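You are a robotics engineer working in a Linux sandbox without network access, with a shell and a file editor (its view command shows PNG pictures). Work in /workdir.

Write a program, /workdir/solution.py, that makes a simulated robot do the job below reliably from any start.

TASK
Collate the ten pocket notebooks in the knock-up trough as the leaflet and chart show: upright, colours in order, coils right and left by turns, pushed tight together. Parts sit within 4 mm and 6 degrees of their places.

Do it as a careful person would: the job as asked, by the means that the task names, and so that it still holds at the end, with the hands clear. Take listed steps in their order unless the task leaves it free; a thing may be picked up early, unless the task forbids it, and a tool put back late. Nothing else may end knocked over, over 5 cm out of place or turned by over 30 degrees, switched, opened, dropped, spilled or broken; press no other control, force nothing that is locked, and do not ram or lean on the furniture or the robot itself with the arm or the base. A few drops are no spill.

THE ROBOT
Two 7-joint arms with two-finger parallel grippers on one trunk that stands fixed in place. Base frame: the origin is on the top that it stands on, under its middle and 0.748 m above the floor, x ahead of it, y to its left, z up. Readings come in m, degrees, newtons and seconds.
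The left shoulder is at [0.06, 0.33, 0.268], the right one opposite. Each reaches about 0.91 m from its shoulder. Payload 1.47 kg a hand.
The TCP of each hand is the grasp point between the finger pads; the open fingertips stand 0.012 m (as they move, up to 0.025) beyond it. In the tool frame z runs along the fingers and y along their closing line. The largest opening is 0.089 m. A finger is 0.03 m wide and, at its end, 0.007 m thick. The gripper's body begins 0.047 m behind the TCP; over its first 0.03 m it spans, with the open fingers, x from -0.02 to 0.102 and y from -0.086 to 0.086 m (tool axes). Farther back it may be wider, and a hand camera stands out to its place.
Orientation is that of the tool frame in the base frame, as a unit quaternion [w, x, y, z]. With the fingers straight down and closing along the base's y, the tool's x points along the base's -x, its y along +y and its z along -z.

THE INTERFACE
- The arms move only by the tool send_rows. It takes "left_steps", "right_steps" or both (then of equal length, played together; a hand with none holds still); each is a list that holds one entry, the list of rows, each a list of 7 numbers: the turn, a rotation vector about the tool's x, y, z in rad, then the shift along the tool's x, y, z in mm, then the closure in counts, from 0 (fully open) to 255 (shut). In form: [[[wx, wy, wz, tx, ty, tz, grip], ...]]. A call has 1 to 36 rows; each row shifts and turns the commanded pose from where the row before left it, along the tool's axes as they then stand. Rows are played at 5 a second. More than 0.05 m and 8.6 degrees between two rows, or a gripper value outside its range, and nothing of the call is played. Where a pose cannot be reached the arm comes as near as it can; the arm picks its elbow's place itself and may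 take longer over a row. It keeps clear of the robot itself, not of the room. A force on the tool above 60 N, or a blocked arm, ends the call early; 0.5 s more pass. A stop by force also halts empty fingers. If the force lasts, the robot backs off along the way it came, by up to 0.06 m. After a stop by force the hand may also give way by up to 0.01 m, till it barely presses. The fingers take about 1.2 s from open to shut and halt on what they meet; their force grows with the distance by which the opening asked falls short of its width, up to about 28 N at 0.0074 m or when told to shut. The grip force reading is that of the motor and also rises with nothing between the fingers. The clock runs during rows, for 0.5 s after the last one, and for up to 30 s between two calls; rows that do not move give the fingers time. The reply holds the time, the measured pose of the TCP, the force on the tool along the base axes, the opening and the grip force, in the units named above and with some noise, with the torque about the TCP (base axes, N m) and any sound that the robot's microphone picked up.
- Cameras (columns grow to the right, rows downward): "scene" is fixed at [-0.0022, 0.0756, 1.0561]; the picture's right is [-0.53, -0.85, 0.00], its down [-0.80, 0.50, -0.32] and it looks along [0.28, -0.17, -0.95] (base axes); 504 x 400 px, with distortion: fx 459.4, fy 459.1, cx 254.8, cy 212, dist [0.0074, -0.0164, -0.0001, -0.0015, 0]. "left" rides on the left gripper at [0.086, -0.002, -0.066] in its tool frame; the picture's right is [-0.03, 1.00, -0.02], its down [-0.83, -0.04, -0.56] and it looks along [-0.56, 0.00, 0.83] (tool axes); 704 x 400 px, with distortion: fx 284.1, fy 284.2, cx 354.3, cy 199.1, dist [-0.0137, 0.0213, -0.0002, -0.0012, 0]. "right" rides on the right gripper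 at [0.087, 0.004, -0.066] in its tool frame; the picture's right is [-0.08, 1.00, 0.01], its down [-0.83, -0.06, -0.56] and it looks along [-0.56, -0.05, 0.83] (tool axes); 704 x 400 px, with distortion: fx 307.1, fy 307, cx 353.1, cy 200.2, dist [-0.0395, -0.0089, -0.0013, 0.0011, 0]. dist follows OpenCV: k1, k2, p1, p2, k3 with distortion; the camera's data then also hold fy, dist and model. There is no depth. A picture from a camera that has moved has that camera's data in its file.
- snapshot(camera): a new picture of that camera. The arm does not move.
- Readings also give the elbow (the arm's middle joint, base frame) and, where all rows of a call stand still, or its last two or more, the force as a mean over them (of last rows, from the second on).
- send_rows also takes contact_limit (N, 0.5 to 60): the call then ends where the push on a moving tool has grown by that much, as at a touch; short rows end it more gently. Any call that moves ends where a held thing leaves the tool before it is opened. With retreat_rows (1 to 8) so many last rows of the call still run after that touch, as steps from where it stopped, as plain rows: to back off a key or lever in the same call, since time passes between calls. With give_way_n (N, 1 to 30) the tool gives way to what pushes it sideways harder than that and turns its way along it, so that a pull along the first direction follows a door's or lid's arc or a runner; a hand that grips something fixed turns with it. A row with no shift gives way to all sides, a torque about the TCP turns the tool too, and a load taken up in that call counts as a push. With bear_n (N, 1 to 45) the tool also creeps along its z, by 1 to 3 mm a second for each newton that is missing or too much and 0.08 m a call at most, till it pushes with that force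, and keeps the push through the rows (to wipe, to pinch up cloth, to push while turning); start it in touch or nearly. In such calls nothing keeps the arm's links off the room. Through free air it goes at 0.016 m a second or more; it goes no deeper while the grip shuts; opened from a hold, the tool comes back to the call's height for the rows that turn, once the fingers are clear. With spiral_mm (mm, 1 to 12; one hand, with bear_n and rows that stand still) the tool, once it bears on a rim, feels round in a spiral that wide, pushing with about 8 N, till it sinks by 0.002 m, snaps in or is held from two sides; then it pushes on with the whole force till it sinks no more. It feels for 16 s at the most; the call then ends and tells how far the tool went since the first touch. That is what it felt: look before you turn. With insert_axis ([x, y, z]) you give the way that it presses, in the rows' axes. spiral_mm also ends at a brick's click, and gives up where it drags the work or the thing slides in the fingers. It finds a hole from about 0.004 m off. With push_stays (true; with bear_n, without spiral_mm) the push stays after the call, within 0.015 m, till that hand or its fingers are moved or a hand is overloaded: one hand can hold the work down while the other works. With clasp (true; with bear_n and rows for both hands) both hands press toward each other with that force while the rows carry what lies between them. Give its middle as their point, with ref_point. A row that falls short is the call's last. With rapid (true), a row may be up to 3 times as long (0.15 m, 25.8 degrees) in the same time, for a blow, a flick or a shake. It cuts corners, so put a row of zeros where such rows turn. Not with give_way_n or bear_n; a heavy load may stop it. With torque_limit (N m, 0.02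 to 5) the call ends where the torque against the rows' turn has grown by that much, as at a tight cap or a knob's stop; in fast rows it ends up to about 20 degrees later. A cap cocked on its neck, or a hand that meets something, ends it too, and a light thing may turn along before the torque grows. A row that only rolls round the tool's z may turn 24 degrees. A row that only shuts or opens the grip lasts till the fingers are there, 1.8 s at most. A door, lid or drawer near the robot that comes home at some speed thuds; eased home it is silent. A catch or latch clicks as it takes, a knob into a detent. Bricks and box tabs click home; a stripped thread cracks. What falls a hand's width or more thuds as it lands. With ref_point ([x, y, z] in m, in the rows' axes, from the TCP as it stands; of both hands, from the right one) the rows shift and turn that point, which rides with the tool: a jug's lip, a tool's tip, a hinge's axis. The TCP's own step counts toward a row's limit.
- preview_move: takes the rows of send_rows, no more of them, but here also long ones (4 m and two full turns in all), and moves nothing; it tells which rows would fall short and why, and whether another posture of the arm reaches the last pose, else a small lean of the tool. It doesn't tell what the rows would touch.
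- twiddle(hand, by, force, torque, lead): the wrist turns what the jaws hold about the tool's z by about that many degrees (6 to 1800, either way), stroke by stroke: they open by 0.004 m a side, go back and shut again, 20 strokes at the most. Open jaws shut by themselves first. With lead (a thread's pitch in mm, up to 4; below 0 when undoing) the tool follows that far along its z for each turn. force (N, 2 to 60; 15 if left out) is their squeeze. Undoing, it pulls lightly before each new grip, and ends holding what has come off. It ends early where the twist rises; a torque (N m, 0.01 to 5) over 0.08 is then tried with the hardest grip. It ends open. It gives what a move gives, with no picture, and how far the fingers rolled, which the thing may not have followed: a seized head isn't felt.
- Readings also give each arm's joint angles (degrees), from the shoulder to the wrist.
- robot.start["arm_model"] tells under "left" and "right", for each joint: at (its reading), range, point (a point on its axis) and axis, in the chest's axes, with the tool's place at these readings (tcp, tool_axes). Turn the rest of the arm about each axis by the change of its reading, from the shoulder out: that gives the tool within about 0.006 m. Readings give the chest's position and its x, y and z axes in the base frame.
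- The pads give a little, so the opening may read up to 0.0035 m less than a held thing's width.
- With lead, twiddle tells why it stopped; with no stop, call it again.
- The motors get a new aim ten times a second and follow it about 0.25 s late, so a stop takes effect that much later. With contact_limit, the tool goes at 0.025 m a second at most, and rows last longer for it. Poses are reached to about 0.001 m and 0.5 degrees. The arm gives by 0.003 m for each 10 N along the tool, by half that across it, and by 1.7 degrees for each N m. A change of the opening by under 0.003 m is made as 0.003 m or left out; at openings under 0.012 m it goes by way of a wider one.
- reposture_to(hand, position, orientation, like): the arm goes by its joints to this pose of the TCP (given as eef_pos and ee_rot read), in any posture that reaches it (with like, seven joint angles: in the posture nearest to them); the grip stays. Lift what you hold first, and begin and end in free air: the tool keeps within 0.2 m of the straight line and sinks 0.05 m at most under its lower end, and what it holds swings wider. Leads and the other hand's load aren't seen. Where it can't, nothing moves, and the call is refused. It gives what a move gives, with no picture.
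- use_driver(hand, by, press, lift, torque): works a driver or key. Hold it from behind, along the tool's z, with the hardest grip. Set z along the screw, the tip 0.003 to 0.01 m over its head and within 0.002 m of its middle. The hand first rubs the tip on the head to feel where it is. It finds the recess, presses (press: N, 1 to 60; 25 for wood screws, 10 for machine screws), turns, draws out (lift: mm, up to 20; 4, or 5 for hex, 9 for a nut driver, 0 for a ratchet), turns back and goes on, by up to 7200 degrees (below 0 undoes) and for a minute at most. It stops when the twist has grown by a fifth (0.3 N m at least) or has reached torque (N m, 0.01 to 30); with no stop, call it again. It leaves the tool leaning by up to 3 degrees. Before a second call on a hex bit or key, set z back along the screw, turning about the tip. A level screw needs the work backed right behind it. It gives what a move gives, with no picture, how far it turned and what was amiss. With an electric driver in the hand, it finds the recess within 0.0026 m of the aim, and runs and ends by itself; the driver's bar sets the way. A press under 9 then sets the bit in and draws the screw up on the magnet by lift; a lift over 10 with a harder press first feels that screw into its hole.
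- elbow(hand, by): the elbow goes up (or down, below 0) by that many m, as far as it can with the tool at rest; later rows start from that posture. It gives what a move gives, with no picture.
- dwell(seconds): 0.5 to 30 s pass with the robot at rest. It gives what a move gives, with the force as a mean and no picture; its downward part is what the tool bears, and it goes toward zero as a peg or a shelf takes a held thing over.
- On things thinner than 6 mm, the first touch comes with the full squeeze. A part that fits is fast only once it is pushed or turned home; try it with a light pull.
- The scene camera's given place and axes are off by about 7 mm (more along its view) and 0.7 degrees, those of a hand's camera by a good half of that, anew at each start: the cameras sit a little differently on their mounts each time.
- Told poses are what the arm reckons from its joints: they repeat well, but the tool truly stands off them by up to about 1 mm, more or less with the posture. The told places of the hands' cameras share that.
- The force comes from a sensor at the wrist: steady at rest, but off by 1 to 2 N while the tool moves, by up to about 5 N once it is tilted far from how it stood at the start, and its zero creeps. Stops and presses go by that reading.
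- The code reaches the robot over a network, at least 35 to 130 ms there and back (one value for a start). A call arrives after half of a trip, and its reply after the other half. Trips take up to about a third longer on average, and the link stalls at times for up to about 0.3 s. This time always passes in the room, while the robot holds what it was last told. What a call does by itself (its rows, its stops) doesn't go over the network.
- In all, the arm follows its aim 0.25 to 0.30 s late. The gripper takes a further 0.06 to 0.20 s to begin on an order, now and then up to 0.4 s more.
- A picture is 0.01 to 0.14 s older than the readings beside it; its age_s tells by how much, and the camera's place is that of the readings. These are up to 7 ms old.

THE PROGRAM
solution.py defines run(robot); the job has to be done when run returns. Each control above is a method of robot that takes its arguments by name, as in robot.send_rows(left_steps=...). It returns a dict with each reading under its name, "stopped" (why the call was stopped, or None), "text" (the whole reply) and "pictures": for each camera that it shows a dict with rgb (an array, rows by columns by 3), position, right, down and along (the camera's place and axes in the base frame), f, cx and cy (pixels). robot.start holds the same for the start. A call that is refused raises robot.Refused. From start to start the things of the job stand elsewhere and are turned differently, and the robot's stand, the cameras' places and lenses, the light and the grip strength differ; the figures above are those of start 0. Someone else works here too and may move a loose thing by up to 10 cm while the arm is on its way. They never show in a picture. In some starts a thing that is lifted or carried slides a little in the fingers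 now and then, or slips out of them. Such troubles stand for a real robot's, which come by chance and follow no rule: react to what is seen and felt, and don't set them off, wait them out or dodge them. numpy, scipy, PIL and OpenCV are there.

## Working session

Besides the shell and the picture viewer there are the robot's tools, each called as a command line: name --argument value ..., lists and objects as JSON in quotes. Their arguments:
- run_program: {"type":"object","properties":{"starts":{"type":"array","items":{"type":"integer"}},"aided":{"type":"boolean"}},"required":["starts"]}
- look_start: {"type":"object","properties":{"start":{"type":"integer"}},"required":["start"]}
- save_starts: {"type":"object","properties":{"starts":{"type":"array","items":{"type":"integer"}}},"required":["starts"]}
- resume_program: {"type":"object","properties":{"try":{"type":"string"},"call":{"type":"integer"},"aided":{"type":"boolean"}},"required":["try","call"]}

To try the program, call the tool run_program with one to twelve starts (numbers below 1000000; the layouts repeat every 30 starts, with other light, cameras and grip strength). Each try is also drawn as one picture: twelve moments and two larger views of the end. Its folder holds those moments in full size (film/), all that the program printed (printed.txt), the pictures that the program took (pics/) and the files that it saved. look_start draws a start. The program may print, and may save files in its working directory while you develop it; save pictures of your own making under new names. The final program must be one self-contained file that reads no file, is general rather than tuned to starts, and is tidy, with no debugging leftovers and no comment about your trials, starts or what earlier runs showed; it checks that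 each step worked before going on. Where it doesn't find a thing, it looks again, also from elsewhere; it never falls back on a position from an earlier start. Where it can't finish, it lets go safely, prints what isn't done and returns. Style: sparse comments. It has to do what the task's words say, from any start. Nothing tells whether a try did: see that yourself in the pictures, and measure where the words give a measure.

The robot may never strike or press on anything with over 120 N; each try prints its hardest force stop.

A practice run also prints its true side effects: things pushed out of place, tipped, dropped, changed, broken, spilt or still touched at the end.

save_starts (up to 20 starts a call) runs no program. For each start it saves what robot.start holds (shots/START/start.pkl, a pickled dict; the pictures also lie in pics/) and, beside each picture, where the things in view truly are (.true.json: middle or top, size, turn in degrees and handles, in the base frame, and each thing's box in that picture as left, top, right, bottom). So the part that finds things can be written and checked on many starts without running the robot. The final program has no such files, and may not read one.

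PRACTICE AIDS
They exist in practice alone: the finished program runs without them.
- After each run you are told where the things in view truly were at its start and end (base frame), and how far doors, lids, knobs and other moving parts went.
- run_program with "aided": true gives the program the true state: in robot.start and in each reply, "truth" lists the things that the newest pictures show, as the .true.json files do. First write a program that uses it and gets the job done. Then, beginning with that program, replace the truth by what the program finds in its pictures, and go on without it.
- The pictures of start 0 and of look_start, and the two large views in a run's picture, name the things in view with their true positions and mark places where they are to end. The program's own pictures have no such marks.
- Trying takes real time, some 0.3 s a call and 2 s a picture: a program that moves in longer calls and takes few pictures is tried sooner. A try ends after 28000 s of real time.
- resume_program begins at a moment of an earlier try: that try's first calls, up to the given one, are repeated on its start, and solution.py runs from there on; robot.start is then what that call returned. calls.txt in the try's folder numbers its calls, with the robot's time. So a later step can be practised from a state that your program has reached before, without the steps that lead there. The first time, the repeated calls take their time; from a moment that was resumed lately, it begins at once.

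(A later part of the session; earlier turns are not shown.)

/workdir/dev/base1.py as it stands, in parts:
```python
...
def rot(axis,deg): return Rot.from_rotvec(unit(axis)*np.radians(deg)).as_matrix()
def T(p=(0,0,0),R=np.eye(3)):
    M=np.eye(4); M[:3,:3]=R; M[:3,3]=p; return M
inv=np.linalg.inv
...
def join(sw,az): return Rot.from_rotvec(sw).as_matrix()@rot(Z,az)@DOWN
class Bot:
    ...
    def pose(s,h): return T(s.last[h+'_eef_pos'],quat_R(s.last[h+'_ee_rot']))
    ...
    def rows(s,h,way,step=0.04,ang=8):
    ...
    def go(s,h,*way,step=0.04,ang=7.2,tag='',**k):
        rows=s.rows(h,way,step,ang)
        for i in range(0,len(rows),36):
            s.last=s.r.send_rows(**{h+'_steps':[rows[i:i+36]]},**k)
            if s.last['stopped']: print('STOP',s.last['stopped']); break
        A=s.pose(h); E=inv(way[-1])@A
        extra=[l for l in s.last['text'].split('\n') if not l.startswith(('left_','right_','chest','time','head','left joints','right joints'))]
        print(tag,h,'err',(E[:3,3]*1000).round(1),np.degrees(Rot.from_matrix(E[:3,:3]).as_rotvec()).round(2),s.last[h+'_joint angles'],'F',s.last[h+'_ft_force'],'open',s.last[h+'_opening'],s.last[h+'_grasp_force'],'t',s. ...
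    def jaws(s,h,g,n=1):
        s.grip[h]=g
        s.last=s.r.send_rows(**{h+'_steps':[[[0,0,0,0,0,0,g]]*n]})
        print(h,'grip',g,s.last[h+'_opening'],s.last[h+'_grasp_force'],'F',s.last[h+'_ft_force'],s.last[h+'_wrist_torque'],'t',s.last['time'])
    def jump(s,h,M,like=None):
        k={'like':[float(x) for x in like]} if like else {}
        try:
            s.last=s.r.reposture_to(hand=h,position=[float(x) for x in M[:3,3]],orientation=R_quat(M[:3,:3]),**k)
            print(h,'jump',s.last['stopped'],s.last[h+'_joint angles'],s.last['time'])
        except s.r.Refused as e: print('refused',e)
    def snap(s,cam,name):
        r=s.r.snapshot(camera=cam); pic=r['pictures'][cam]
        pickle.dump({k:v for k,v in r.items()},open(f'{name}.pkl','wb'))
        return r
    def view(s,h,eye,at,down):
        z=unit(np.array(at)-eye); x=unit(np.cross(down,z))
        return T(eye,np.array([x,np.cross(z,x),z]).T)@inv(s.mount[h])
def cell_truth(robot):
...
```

View /workdir/v/a.jpg

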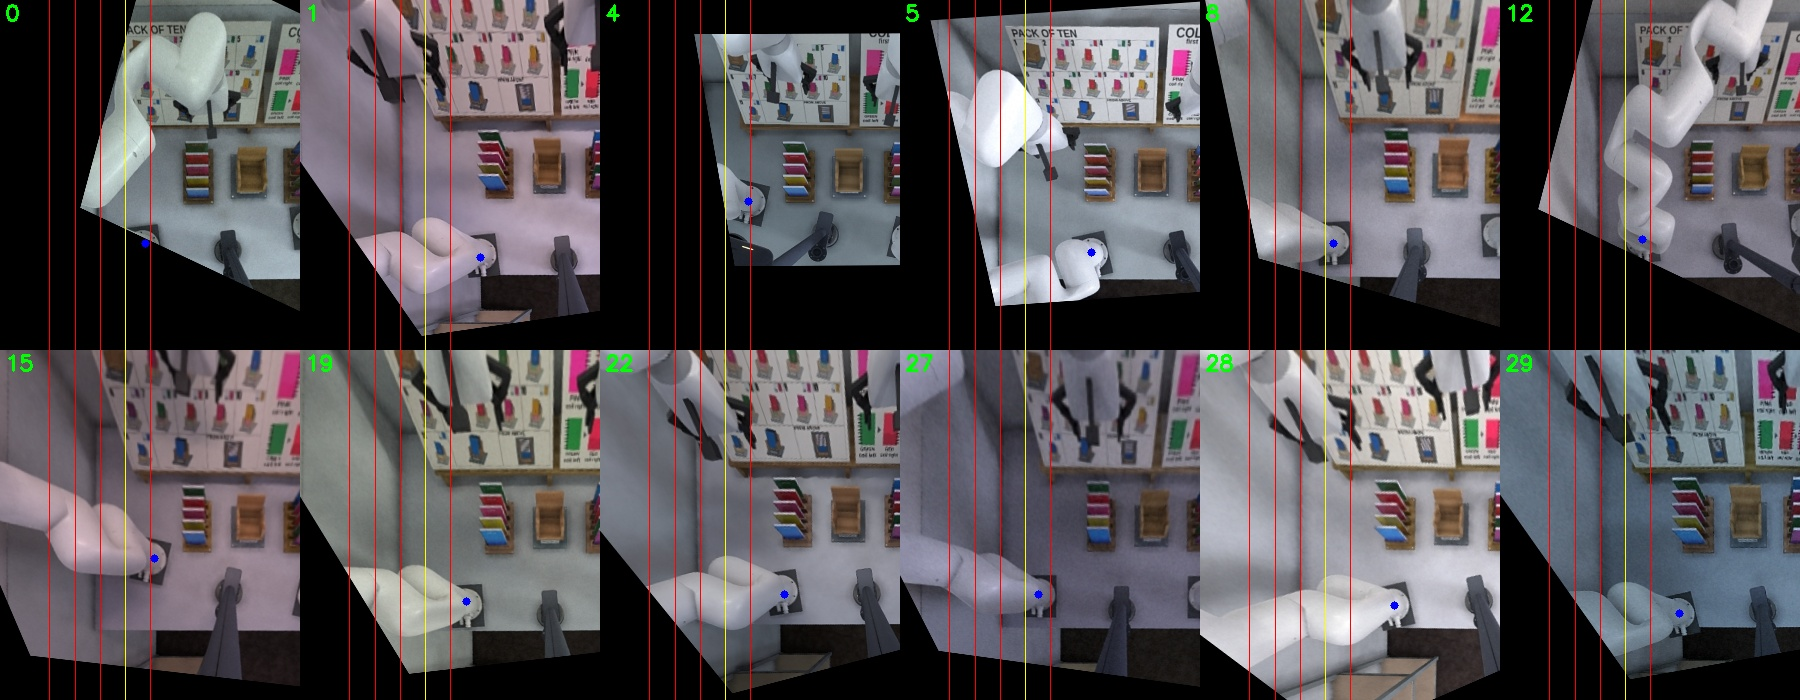

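```bash
cd /workdir; grep -h -o "'text': \"[^\"]*\"" runs/005_start0/printed.txt; cat dev/base1.py > solution.py; cat > dev/aided1.py <<'E'
import builtins
LOG=open('log.txt','w')
def print(*a): builtins.print(*a,file=LOG,flush=True)
def fk(m,q):
    M=T([0,0,0.2682])
    for p,a,v,v0 in zip(m['point'],m['axis'],q,m['at']):
        Q=rot(a,v-v0); M=M@T(p-Q@p,Q)
    return M@T(m['tcp'],Rot.from_matrix(np.array(m['tool_axes']).T).as_matrix())
def run(robot):
    b=Bot(robot)
    C,s=cell_truth(robot)
    pickle.dump((C,s),open('cell.pkl','wb'))
    q=[35,0,0,25,0,115,0]
    b.jump('left',fk(robot.start['arm_model']['left'],q),q)
    h='right'; g=-1
    b.jump(h,T([0.22,-0.05,0.38],join(0*X,180)),[50,-25,0,112,0,92,-130]); b.snap(h,h+'0')
    b.go(h,C@b.view(h,[0.03,-0.08,0.40],[0.27,-0.225,0.23],Z)); b.snap(h,'chart')
    b.go(h,C@b.view(h,[-0.14,0,0.33],[0.05,0,0.05],X)); b.snap(h,h+'1')
    b.go(h,C@b.view(h,[0,0.26,0.32],[0,0.07,0.04],g*Y)); b.snap(h,h+'2')
    b.go(h,C@b.view(h,[0,0.0,0.33],[0,-0.08,0.05],g*Y)); b.snap(h,h+'3')
    b.go(h,C@b.view(h,[0.04,0,0.34],[0.0,0,0.05],-X)); b.snap(h,h+'4')
    b.go(h,C@b.view(h,[0,-0.08,0.32],[0,0.11,0.04],Y)); b.snap(h,h+'5')
    H=0.124*s; t=0.008*s
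    TR=C@T([0.030*s,0,0.020*s],rot(Y,20))
    order=[(-1,3,1),(-1,2,0),(1,4,1),(-1,4,0),(-1,0,1),(-1,1,0),(1,3,1),(1,2,0),(1,1,1),(1,0,0)]
    for k,(side,i,flip) in enumerate(order):
        B=C@T([(i-2)*0.04*s,0.2*side,H/2])
        ok=False
        for lean in (0,15,-15,30,-30,45,-45):
            for az in (90,-90):
                G=T([0,0,H/2-0.012],rot(X,lean)@join(0*X,az))@T([0,0,-0.014])
                r=robot.preview_move(right_steps=[b.rows(h,[T([0,0,H+0.025])@B@G,B@G],0.08,20)])
                if r['text']=='every row is in reach': ok=True; break
                print(k,lean,az,r['text'])
            if ok: break
        if not ok: continue
        print('== book',k,lean,az)
        b.grip[h]=190
        b.go(h,T([0,0,H+0.025])@B@G,T([0,0,0.04])@B@G,tag='pre')
        b.go(h,B@G,contact_limit=8,tag='down')
        b.jaws(h,255); b.snap(h,f'g{k}')
        b.go(h,T([0,0,0.045])@B@G,step=0.012,tag='lift')
        b.go(h,T([0,0,H+0.025])@B@G,tag='lift2')
        P=TR@T([-(k+1)*t-0.003,0,0],rot(Y,-8))@T([t/2,0,H/2])
        Fl=T(R=rot(Z,180*flip))
        up=P@T([0,0,0.075])@Fl@G
        b.go(h,T([0,0,0.05])@up,up,tag='carry')
        r=b.snap(h,f'c{k}')
        for tt in r['truth']:
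            if tt['name']=='pocket notebook' and tt['centre'][2]>0.13: print('inhand',((inv(b.pose(h)@inv(G))@[*tt['centre'],1])[:3]*1000).round(1),tt)
        b.go(h,P@T([0,0,-0.005])@Fl@G,contact_limit=4,tag='insert')
        b.go(h,T(TR[:3,:3]@[0.004,0,0.001])@b.pose(h),step=0.002,tag='slide')
        b.jaws(h,212)
        b.go(h,b.pose(h)@T([0,0,-0.04]),step=0.008,tag='out')
        r=b.snap(h,f'p{k}')
        print(sorted([(((inv(TR)@[*tt['centre'],1])[:3]*1000).round(1).tolist(),tt['tilt'],tt['yaw']) for tt in r['truth'] if abs((inv(TR)@[*tt['centre'],1])[1])<0.1]))
        b.go(h,T([0,0,0.08])@b.pose(h))
E
cat dev/aided1.py >> solution.py
```

```text
'text': "right hand would fall short: row 4, 5 (row 4: the arm would meet the robot's body; short by 0.053 m and 0.0 degrees; no clear posture reaches the last pose from here)"
```

run_program --starts '[12,25]' --aided true

```text
start 12: the program ran to its end; ended at 277 s after 173 calls; force stops 0; side effects: none; picture: runs/006_start12/film.png
truly, at the start (base frame, m): pocket notebook middle [0.296, 0.076, 0.069], turned -96.0 degrees; pocket notebook middle [0.335, 0.072, 0.069], turned -96.0 degrees; pocket notebook middle [0.375, 0.068, 0.069], turned -96.0 degrees; pocket notebook middle [0.217, 0.084, 0.069], turned -96.0 degrees; pocket notebook middle [0.178, -0.314, 0.069], turned -96.0 degrees; pocket notebook middle [0.217, -0.318, 0.069], turned -96.0 degrees; pocket notebook middle [0.257, -0.322, 0.069], turned -96.0 degrees; pocket notebook middle [0.296, -0.326, 0.069], turned -96.0 degrees; pocket notebook middle [0.256, 0.08, 0.069], turned -96.0 degrees; pocket notebook middle [0.336, -0.33, 0.069], turned -96.0 degrees; leaflet middle [0.564, 0.045, 0.216], turned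 -96.0 degrees; collating chart middle [0.523, -0.373, 0.202], turned -96.0 degrees
truly, at the end (base frame, m): pocket notebook middle [0.277, -0.124, 0.098], turned -96.0 degrees; pocket notebook middle [0.284, -0.124, 0.096], turned 84.0 degrees; pocket notebook middle [0.266, -0.006, 0.024], turned -109.0 degrees; pocket notebook middle [0.261, -0.121, 0.104], turned -96.0 degrees; pocket notebook middle [0.304, -0.143, 0.105], turned 65.0 degrees; pocket notebook middle [0.292, -0.124, 0.093], turned -96.0 degrees; pocket notebook middle [0.317, -0.128, 0.084], turned -96.0 degrees; pocket notebook middle [0.324, -0.127, 0.081], turned 84.0 degrees; pocket notebook middle [0.269, -0.123, 0.101], turned 84.0 degrees; pocket notebook middle [0.309, -0.126, 0.087], turned -96.0 degrees; leaflet middle [0.564, 0.045, 0.216], turned -96.0 degrees; collating chart middle [0.523, -0.373, 0.202], turned -96.0 degrees

start 25: the program ran to its end; ended at 263 s after 167 calls; force stops 0; side effects: none; picture: runs/006_start25/film.png
truly, at the start (base frame, m): pocket notebook middle [0.144, 0.161, 0.069], turned -54.0 degrees; pocket notebook middle [0.176, 0.184, 0.069], turned -54.0 degrees; pocket notebook middle [0.208, 0.208, 0.069], turned -54.0 degrees; pocket notebook middle [0.08, 0.113, 0.069], turned -54.0 degrees; pocket notebook middle [0.317, -0.209, 0.069], turned -54.0 degrees; pocket notebook middle [0.349, -0.185, 0.069], turned -54.0 degrees; pocket notebook middle [0.381, -0.162, 0.069], turned -54.0 degrees; pocket notebook middle [0.414, -0.138, 0.069], turned -54.0 degrees; pocket notebook middle [0.112, 0.137, 0.069], turned -54.0 degrees; pocket notebook middle [0.446, -0.114, 0.069], turned -54.0 degrees; leaflet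 middle [0.367, 0.315, 0.203], turned -53.0 degrees; collating chart middle [0.606, -0.02, 0.202], turned -52.0 degrees
truly, at the end (base frame, m): pocket notebook middle [0.257, -0.004, 0.1], turned -54.0 degrees; pocket notebook middle [0.263, 0.0, 0.097], turned 126.0 degrees; pocket notebook middle [0.288, 0.017, 0.086], turned 126.0 degrees; pocket notebook middle [0.245, -0.013, 0.105], turned -54.0 degrees; pocket notebook middle [0.275, 0.009, 0.091], turned 126.0 degrees; pocket notebook middle [0.269, 0.005, 0.094], turned -54.0 degrees; pocket notebook middle [0.294, 0.021, 0.083], turned -54.0 degrees; pocket notebook middle [0.3, 0.026, 0.08], turned 126.0 degrees; pocket notebook middle [0.252, -0.01, 0.102], turned 126.0 degrees; pocket notebook middle [0.281, 0.014, 0.089], turned -54.0 degrees; leaflet middle [0.367, 0.315, 0.203], turned -53.0 degrees; collating chart middle [0.606, -0.02, 0.202], turned -52.0 degrees
```

```bash
cd /workdir; sed -n '9,22p' runs/006_start25/log.txt | cut -c1-330; grep -E "^==|short|^insert|^slide" runs/006_start25/log.txt | sed 's/open.*//' | cut -c1-230; tail -2 runs/006_start25/log.txt | head -1; echo; grep -E "^==|short|^inhand|STOP" runs/006_start12/log.txt | sed "s/{'name.*'yaw'/yaw/; s/right hand would fall short//; s/the commanded pose.*//" | cut -c1-190
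```

```text
== book 0 0 90
pre right err [-0.8  0.1  0.4] [ 0.46 -0.1  -0.13] [17.6, -8.6, 10.7, 135.7, 1.7, 53.2, -99.4] F [-0.2, -0.2, 0.1] open 0.0227 0.1 t 29.2 []
down right err [ 0.1 -0.2 -0.9] [-0.26  0.   -0.03] [17.6, -5.2, 10.9, 139.5, 1.4, 45.4, -98.9] F [-0.2, 0.0, 0.2] open 0.0227 0.1 t 31.4 []
right grip 255 0.0081 25.0 F [0.0, -0.2, 0.5] [0.02, 0.02, 0.0] t 33.0
lift right err [-0.3  0.5 -0.2] [ 0.    0.26 -0.03] [17.7, -9.3, 10.4, 135.5, 2.4, 53.7, -99.9] F [-0.2, -0.3, -0.5] open 0.0081 24.4 t 34.5 []
lift2 right err [ 0.8 -0.5  0.3] [ 0.05 -0.15  0.13] [17.8, -14.9, 9.8, 123.4, 2.4, 71.4, -99.8] F [-0.1, -0.5, -0.2] open 0.0081 24.9 t 35.7 []
carry right err [-0.2 -0.6  0. ] [ 0.15 -0.03 -0.23] [20.1, 6.2, 34.9, 109.5, 0.3, 76.6, 108.5] F [0.3, -0.6, -0.1] open 0.0081 24.9 t 41.9 []
inhand [-0.4 -0.1 -1.7] {'name': 'pocket notebook', 'centre': [0.305, 0.031, 0.162], 'size': [0.079, 0.008, 0.124], 'yaw': 126.0, 'tilt': 11, 'foot_top_z': [0.101, 0.224]}
insert right err [0.6 0.4 0.1] [ 0.09 -0.18  0.27] [20.7, 8.3, 34.5, 120.8, -0.7, 63.6, 109.7] F [0.2, -0.2, -0.2] open 0.0081 25.5 t 45.8 []
slide right err [0.4 0.1 0.4] [-0.42  0.46  0.1 ] [21.0, 9.5, 34.4, 119.6, -1.7, 64.3, 110.4] F [0.0, -0.2, 0.0] open 0.0081 25.2 t 47.0 []
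right grip 212 0.0149 0.0 F [0.4, 0.0, 0.4] [0.01, 0.04, 0.0] t 48.0
out right err [ 0.1  0.3 -0.6] [-0. -0. -0.] [20.8, 7.9, 34.4, 114.4, -0.7, 70.8, 109.6] F [0.3, -0.1, 0.2] open 0.0149 0.2 t 49.7 []
[([-3.3, -0.8, 55.1], 20, 126.0)]
 right err [-0.2  0.4  0.2] [ 0.11 -0.06  0.1 ] [20.4, 3.9, 34.3, 105.0, 1.4, 83.4, 108.5] F [0.1, -0.2, 0.1] open 0.0149 0.1 t 51.0 []
== book 0 0 90
insert right err [0.6 0.4 0.1] [ 0.09 -0.18  0.27] [20.7, 8.3, 34.5, 120.8, -0.7, 63.6, 109.7] F [0.2, -0.2, -0.2] 
slide right err [0.4 0.1 0.4] [-0.42  0.46  0.1 ] [21.0, 9.5, 34.4, 119.6, -1.7, 64.3, 110.4] F [0.0, -0.2, 0.0] 
== book 1 0 90
insert right err [ 0.1 -0.4 -0.5] [-0.14 -0.21 -0.05] [33.6, 5.8, 21.6, 122.0, 1.6, 63.9, -72.1] F [-0.2, 0.2, 0.2] 
slide right err [-0.3  0.8 -0.1] [ 0.15  0.05 -0.01] [33.5, 6.7, 21.4, 121.0, 1.4, 64.1, -72.1] F [-1.1, 0.3, 0.0] 
== book 2 0 90
insert right err [0.3 0.9 0.2] [-0.17 -0.4  -0.12] [41.2, 4.0, 13.7, 123.6, 3.6, 64.0, 106.6] F [-0.2, -0.1, -0.2] 
slide right err [ 0.4 -0.4 -0.5] [-0.  0. -0.] [41.1, 4.7, 13.6, 122.7, 3.4, 64.1, 106.5] F [-0.1, -0.4, 0.1] 
== book 3 0 90
insert right err [-0.3  0.8 -2. ] [-0.4   0.07  0.18] [43.8, 2.3, 11.4, 124.7, 3.6, 64.0, -72.9] F [0.1, -0.1, 0.9] 
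slide right err [ 0.3 -0.7  0.4] [ 0.05  0.1  -0.01] [43.7, 3.1, 11.3, 124.0, 3.6, 64.2, -73.0] F [-0.6, -0.7, 0.3] 
== book 4 0 90
insert right err [ 0.5 -0.2  0.6] [-0.12 -0.3  -0.11] [11.4, 1.5, 44.0, 126.1, 3.6, 64.3, 107.3] F [0.3, 0.0, -0.2] 
slide right err [0.4 0.2 0.1] [-0.11  0.03  0.16] [11.5, 2.5, 43.9, 125.3, 2.8, 64.4, 107.7] F [-0.3, -0.1, -0.3] 
== book 5 0 90
insert right err [0.5 0.7 0.9] [-0.04  0.03  0.28] [37.8, -0.3, 17.9, 127.2, 4.5, 64.5, -72.8] F [0.0, 0.1, 0.9] 
slide right err [-0.4 -0.2 -0.2] [-0. -0. -0.] [37.7, 0.4, 17.8, 126.5, 4.3, 64.5, -72.8] F [-0.4, 0.2, -0.2] 
== book 6 0 90
insert right err [-0.2  0.6  0.7] [ 0.14  0.21 -0.05] [36.2, -2.2, 19.8, 128.7, 5.0, 64.7, 106.9] F [-0.8, 0.1, -0.4] 
slide right err [-0.3 -0.4 -0.4] [-0.  0. -0.] [36.1, -1.4, 19.8, 127.9, 4.7, 64.8, 107.0] F [-0.9, -0.4, -0.2] 
7 0 90 right hand would fall short: row 10, 11 (row 10: the arm would meet the other arm; short by 0.007 m and 6.0 degrees; another posture of the arm reaches the last pose)
== book 7 0 -90
insert right err [-0.7  0.5 -0.1] [-0.01 -0.35 -0.11] [37.9, -3.7, 18.2, 129.7, 6.0, 65.2, 106.4] F [-0.3, 0.0, -0.2] 
slide right err [ 0.7 -0.5  0.4] [-0.1   0.05  0.01] [37.8, -2.9, 18.1, 129.0, 5.6, 65.2, 106.4] F [-0.2, 0.3, -0.3] 
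8 0 90 right hand would fall short: row 10, 11 (row 10: the arm would meet the other arm; short by 0.013 m and 11.0 degrees; another posture of the arm reaches the last pose)
== book 8 0 -90
insert right err [-0.5 -0.4  0.1] [ 0.06 -0.03  0.19] [43.9, -5.2, 12.5, 131.0, 5.7, 65.5, -72.8] F [-0.2, 0.2, -0.1] 
slide right err [-0.1  0.2  0.5] [ 0.01 -0.01 -0.1 ] [43.8, -4.4, 12.5, 130.3, 5.5, 65.5, -72.9] F [-0.4, -0.6, 0.0] 
== book 9 0 90
insert right err [-0.2 -0.2 -0. ] [ 0.02 -0.17 -0.16] [45.2, -6.7, 11.6, 132.0, 5.8, 65.9, -72.8] F [-0.1, -0.2, -0.2] 
slide right err [ 0.1  0.5 -0.4] [-0.1   0.05 -0.01] [45.1, -5.9, 11.6, 131.2, 5.6, 66.0, -72.9] F [-0.4, -0.2, -0.2] 
[([-75.2, 0.4, 55.6], 20, -54.0), ([-67.2, -1.3, 55.3], 20, 126.0), ([-59.4, 0.6, 56.0], 20, -54.0), ([-51.6, 0.2, 55.7], 20, 126.0), ([-43.2, 0.7, 55.5], 20, -54.0), ([-35.4, 0.4, 55.2], 20, 126.0), ([-27.4, 0.8, 55.9], 20, -54.0), ([-19.4, -0.9, 55.7], 20, 126.0), ([-11.6, -1.3, 55.3], 20, -54.0), ([-3.3, -0.8, 55.1], 20, 126.0)]

== book 0 0 90
inhand [ 1.3 -0.8  0.4] yaw: 84.0, 'tilt': 13, 'foot_top_z': [0.104, 0.227]}
STOP stopped in row 3 (right hand): the force on the tool changed by as much as was asked; 
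== book 1 0 90
inhand [ 0.3 -0.8  0.4] yaw: -96.0, 'tilt': 11, 'foot_top_z': [0.106, 0.229]}
== book 2 0 90
STOP stopped in row 18 (right hand): the held thing left the tool; 
== book 3 0 90
inhand [ 0.3 -0.7  0.2] yaw: -96.0, 'tilt': 11, 'foot_top_z': [0.111, 0.233]}
4 0 90 : row 4, 5 (row 4: the arm would meet the robot's body; short by 0.037 m and 0.0 degrees; no clear posture reaches the last pose from here; it does with the tool turned by [1.0, 15.0,
4 0 -90 : row 11, 12 (row 11: the arm would meet the robot's body; short by 0.035 m and 0.0 degrees; no clear posture reaches the last pose from here; it does with the tool turned by [-15.0,
4 15 90 : row 4, 5 (row 4: the arm would meet the robot's body; short by 0.049 m and 0.0 degrees; no clear posture reaches the last pose from here; it does with the tool turned by [1.0, 14.0
4 15 -90 : row 11, 12 (row 11: the arm would meet the robot's body; short by 0.052 m and 0.0 degrees; no clear posture reaches the last pose from here; it does with the tool turned by [-10.0
4 -15 90 : row 5 (row 5: the arm would meet the robot's body; short by 0.035 m and 0.0 degrees; another posture of the arm reaches the last pose)
4 -15 -90 : row 12 (row 12: the arm would meet the robot's body; short by 0.035 m and 0.0 degrees; another posture of the arm reaches the last pose)
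4 30 90 : row 4, 5 (row 4: the arm would meet the robot's body; short by 0.062 m and 0.0 degrees; no clear posture reaches the last pose from here; it does with the tool turned by [1.0, 13.0
4 30 -90 : row 11, 12 (row 11: the arm would meet the robot's body; short by 0.063 m and 0.0 degrees; no clear posture reaches the last pose from here; it does with the tool turned by [1.0, 
== book 4 -30 90
inhand [-0.2 -4.5 -2.2] yaw: 84.0, 'tilt': 13, 'foot_top_z': [0.108, 0.235]}
STOP stopped in row 1 (right hand): the force on the tool changed by as much as was asked; 
== book 5 0 90
inhand [ 0.7 -0.2  0.3] yaw: -96.0, 'tilt': 11, 'foot_top_z': [0.117, 0.24]}
== book 6 0 90
inhand [0.4 0.3 0.7] yaw: 84.0, 'tilt': 13, 'foot_top_z': [0.119, 0.241]}
== book 7 0 90
inhand [-0.2  0.1 -5.9] yaw: -96.0, 'tilt': 12, 'foot_top_z': [0.115, 0.237]}
STOP stopped in row 2 (right hand): the force on the tool changed by as much as was asked; 
== book 8 0 90
inhand [ 1.  -0.1  0. ] yaw: 85.0, 'tilt': 13, 'foot_top_z': [0.123, 0.246]}
== book 9 0 90
inhand [ 0.5  0.  -3.6] yaw: -96.0, 'tilt': 12, 'foot_top_z': [0.124, 0.246]}
STOP stopped in row 3 (right hand): the force on the tool changed by as much as was asked; 
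```

View /workdir/runs/006_start12/film.png

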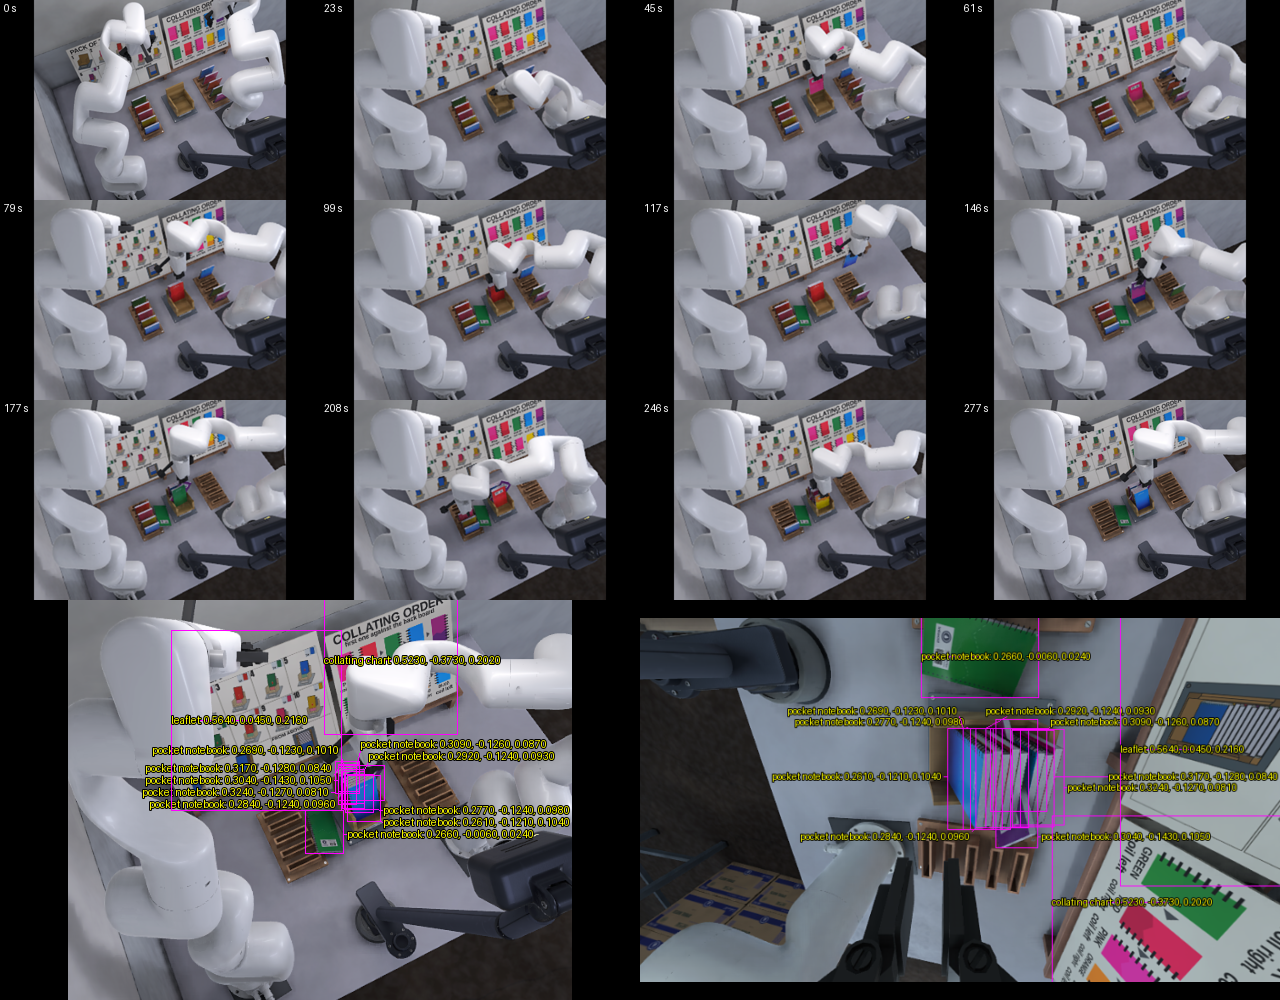

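```bash
cd /workdir; python3 - <<'E'
s=open('dev/aided1.py').read()
s=s.replace("[0.030*s,0,0.020*s]","[0.0285*s,0,0.0137*s]")
s=s.replace("for lean in (0,15,-15,30,-30,45,-45)","for lean in (0,-15,-25,-35,25)")
s=s.replace("""        b.go(h,T([0,0,0.045])@B@G,step=0.012,tag='lift')
        b.go(h,T([0,0,H+0.025])@B@G,tag='lift2')
""","""        def dropped():
            if b.last['stopped'] and 'left the tool' in b.last['stopped'] or b.last['right_opening']<0.004:
                p=(inv(C)@b.pose(h))[:3,3]
                b.grip[h]=0; robot.dwell(seconds=1.5)
                b.go(h,C@T([p[0],p[1],0.3],(inv(C)@b.pose(h))[:3,:3]))
                b.go(h,C@b.view(h,[0.0,p[1]*.7,0.42],[0.0,p[1]*.7,0.05],X)); r=b.snap(h,f'd{k}_0')
                print('DROP',k,'tcp',p.round(3),[(((inv(C)@[*tt['centre'],1])[:3]*1000).round().tolist(),tt['tilt'],tt['yaw'],tt['foot_top_z']) for tt in r['truth'] if tt['name']=='pocket notebook' and tt['tilt'] not in (0,1,19,20,21)])
                b.go(h,C@b.view(h,[-0.12,p[1],0.33],[0.05,p[1],0.05],X)); r=b.snap(h,f'd{k}_1')
                b.go(h,C@b.view(h,[0.08,p[1]+0.06,0.33],[0.03,p[1]-0.06,0.05],-Y)); r=b.snap(h,f'd{k}_2')
                return True
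        b.go(h,T([0,0,0.045])@B@G,step=0.012,tag='lift')
        if dropped(): continue
        b.go(h,T([0,0,H+0.025])@B@G,tag='lift2')
        if dropped(): continue
""")
s=s.replace("""tag='carry')
""","""tag='carry')
        if dropped(): continue
""").replace("""tag='insert')
""","""tag='insert')
        if dropped(): continue
        n+=1
""").replace("-(k+1)*t","-(n+1)*t").replace("    order=","    n=0\n    order=").replace("P@T([0,0,-0.005])","P@T([0,0,-0.004])")
open('dev/aided1.py','w').write(s)
E
cat dev/base1.py dev/aided1.py > solution.py
```

```text
(no output)
```

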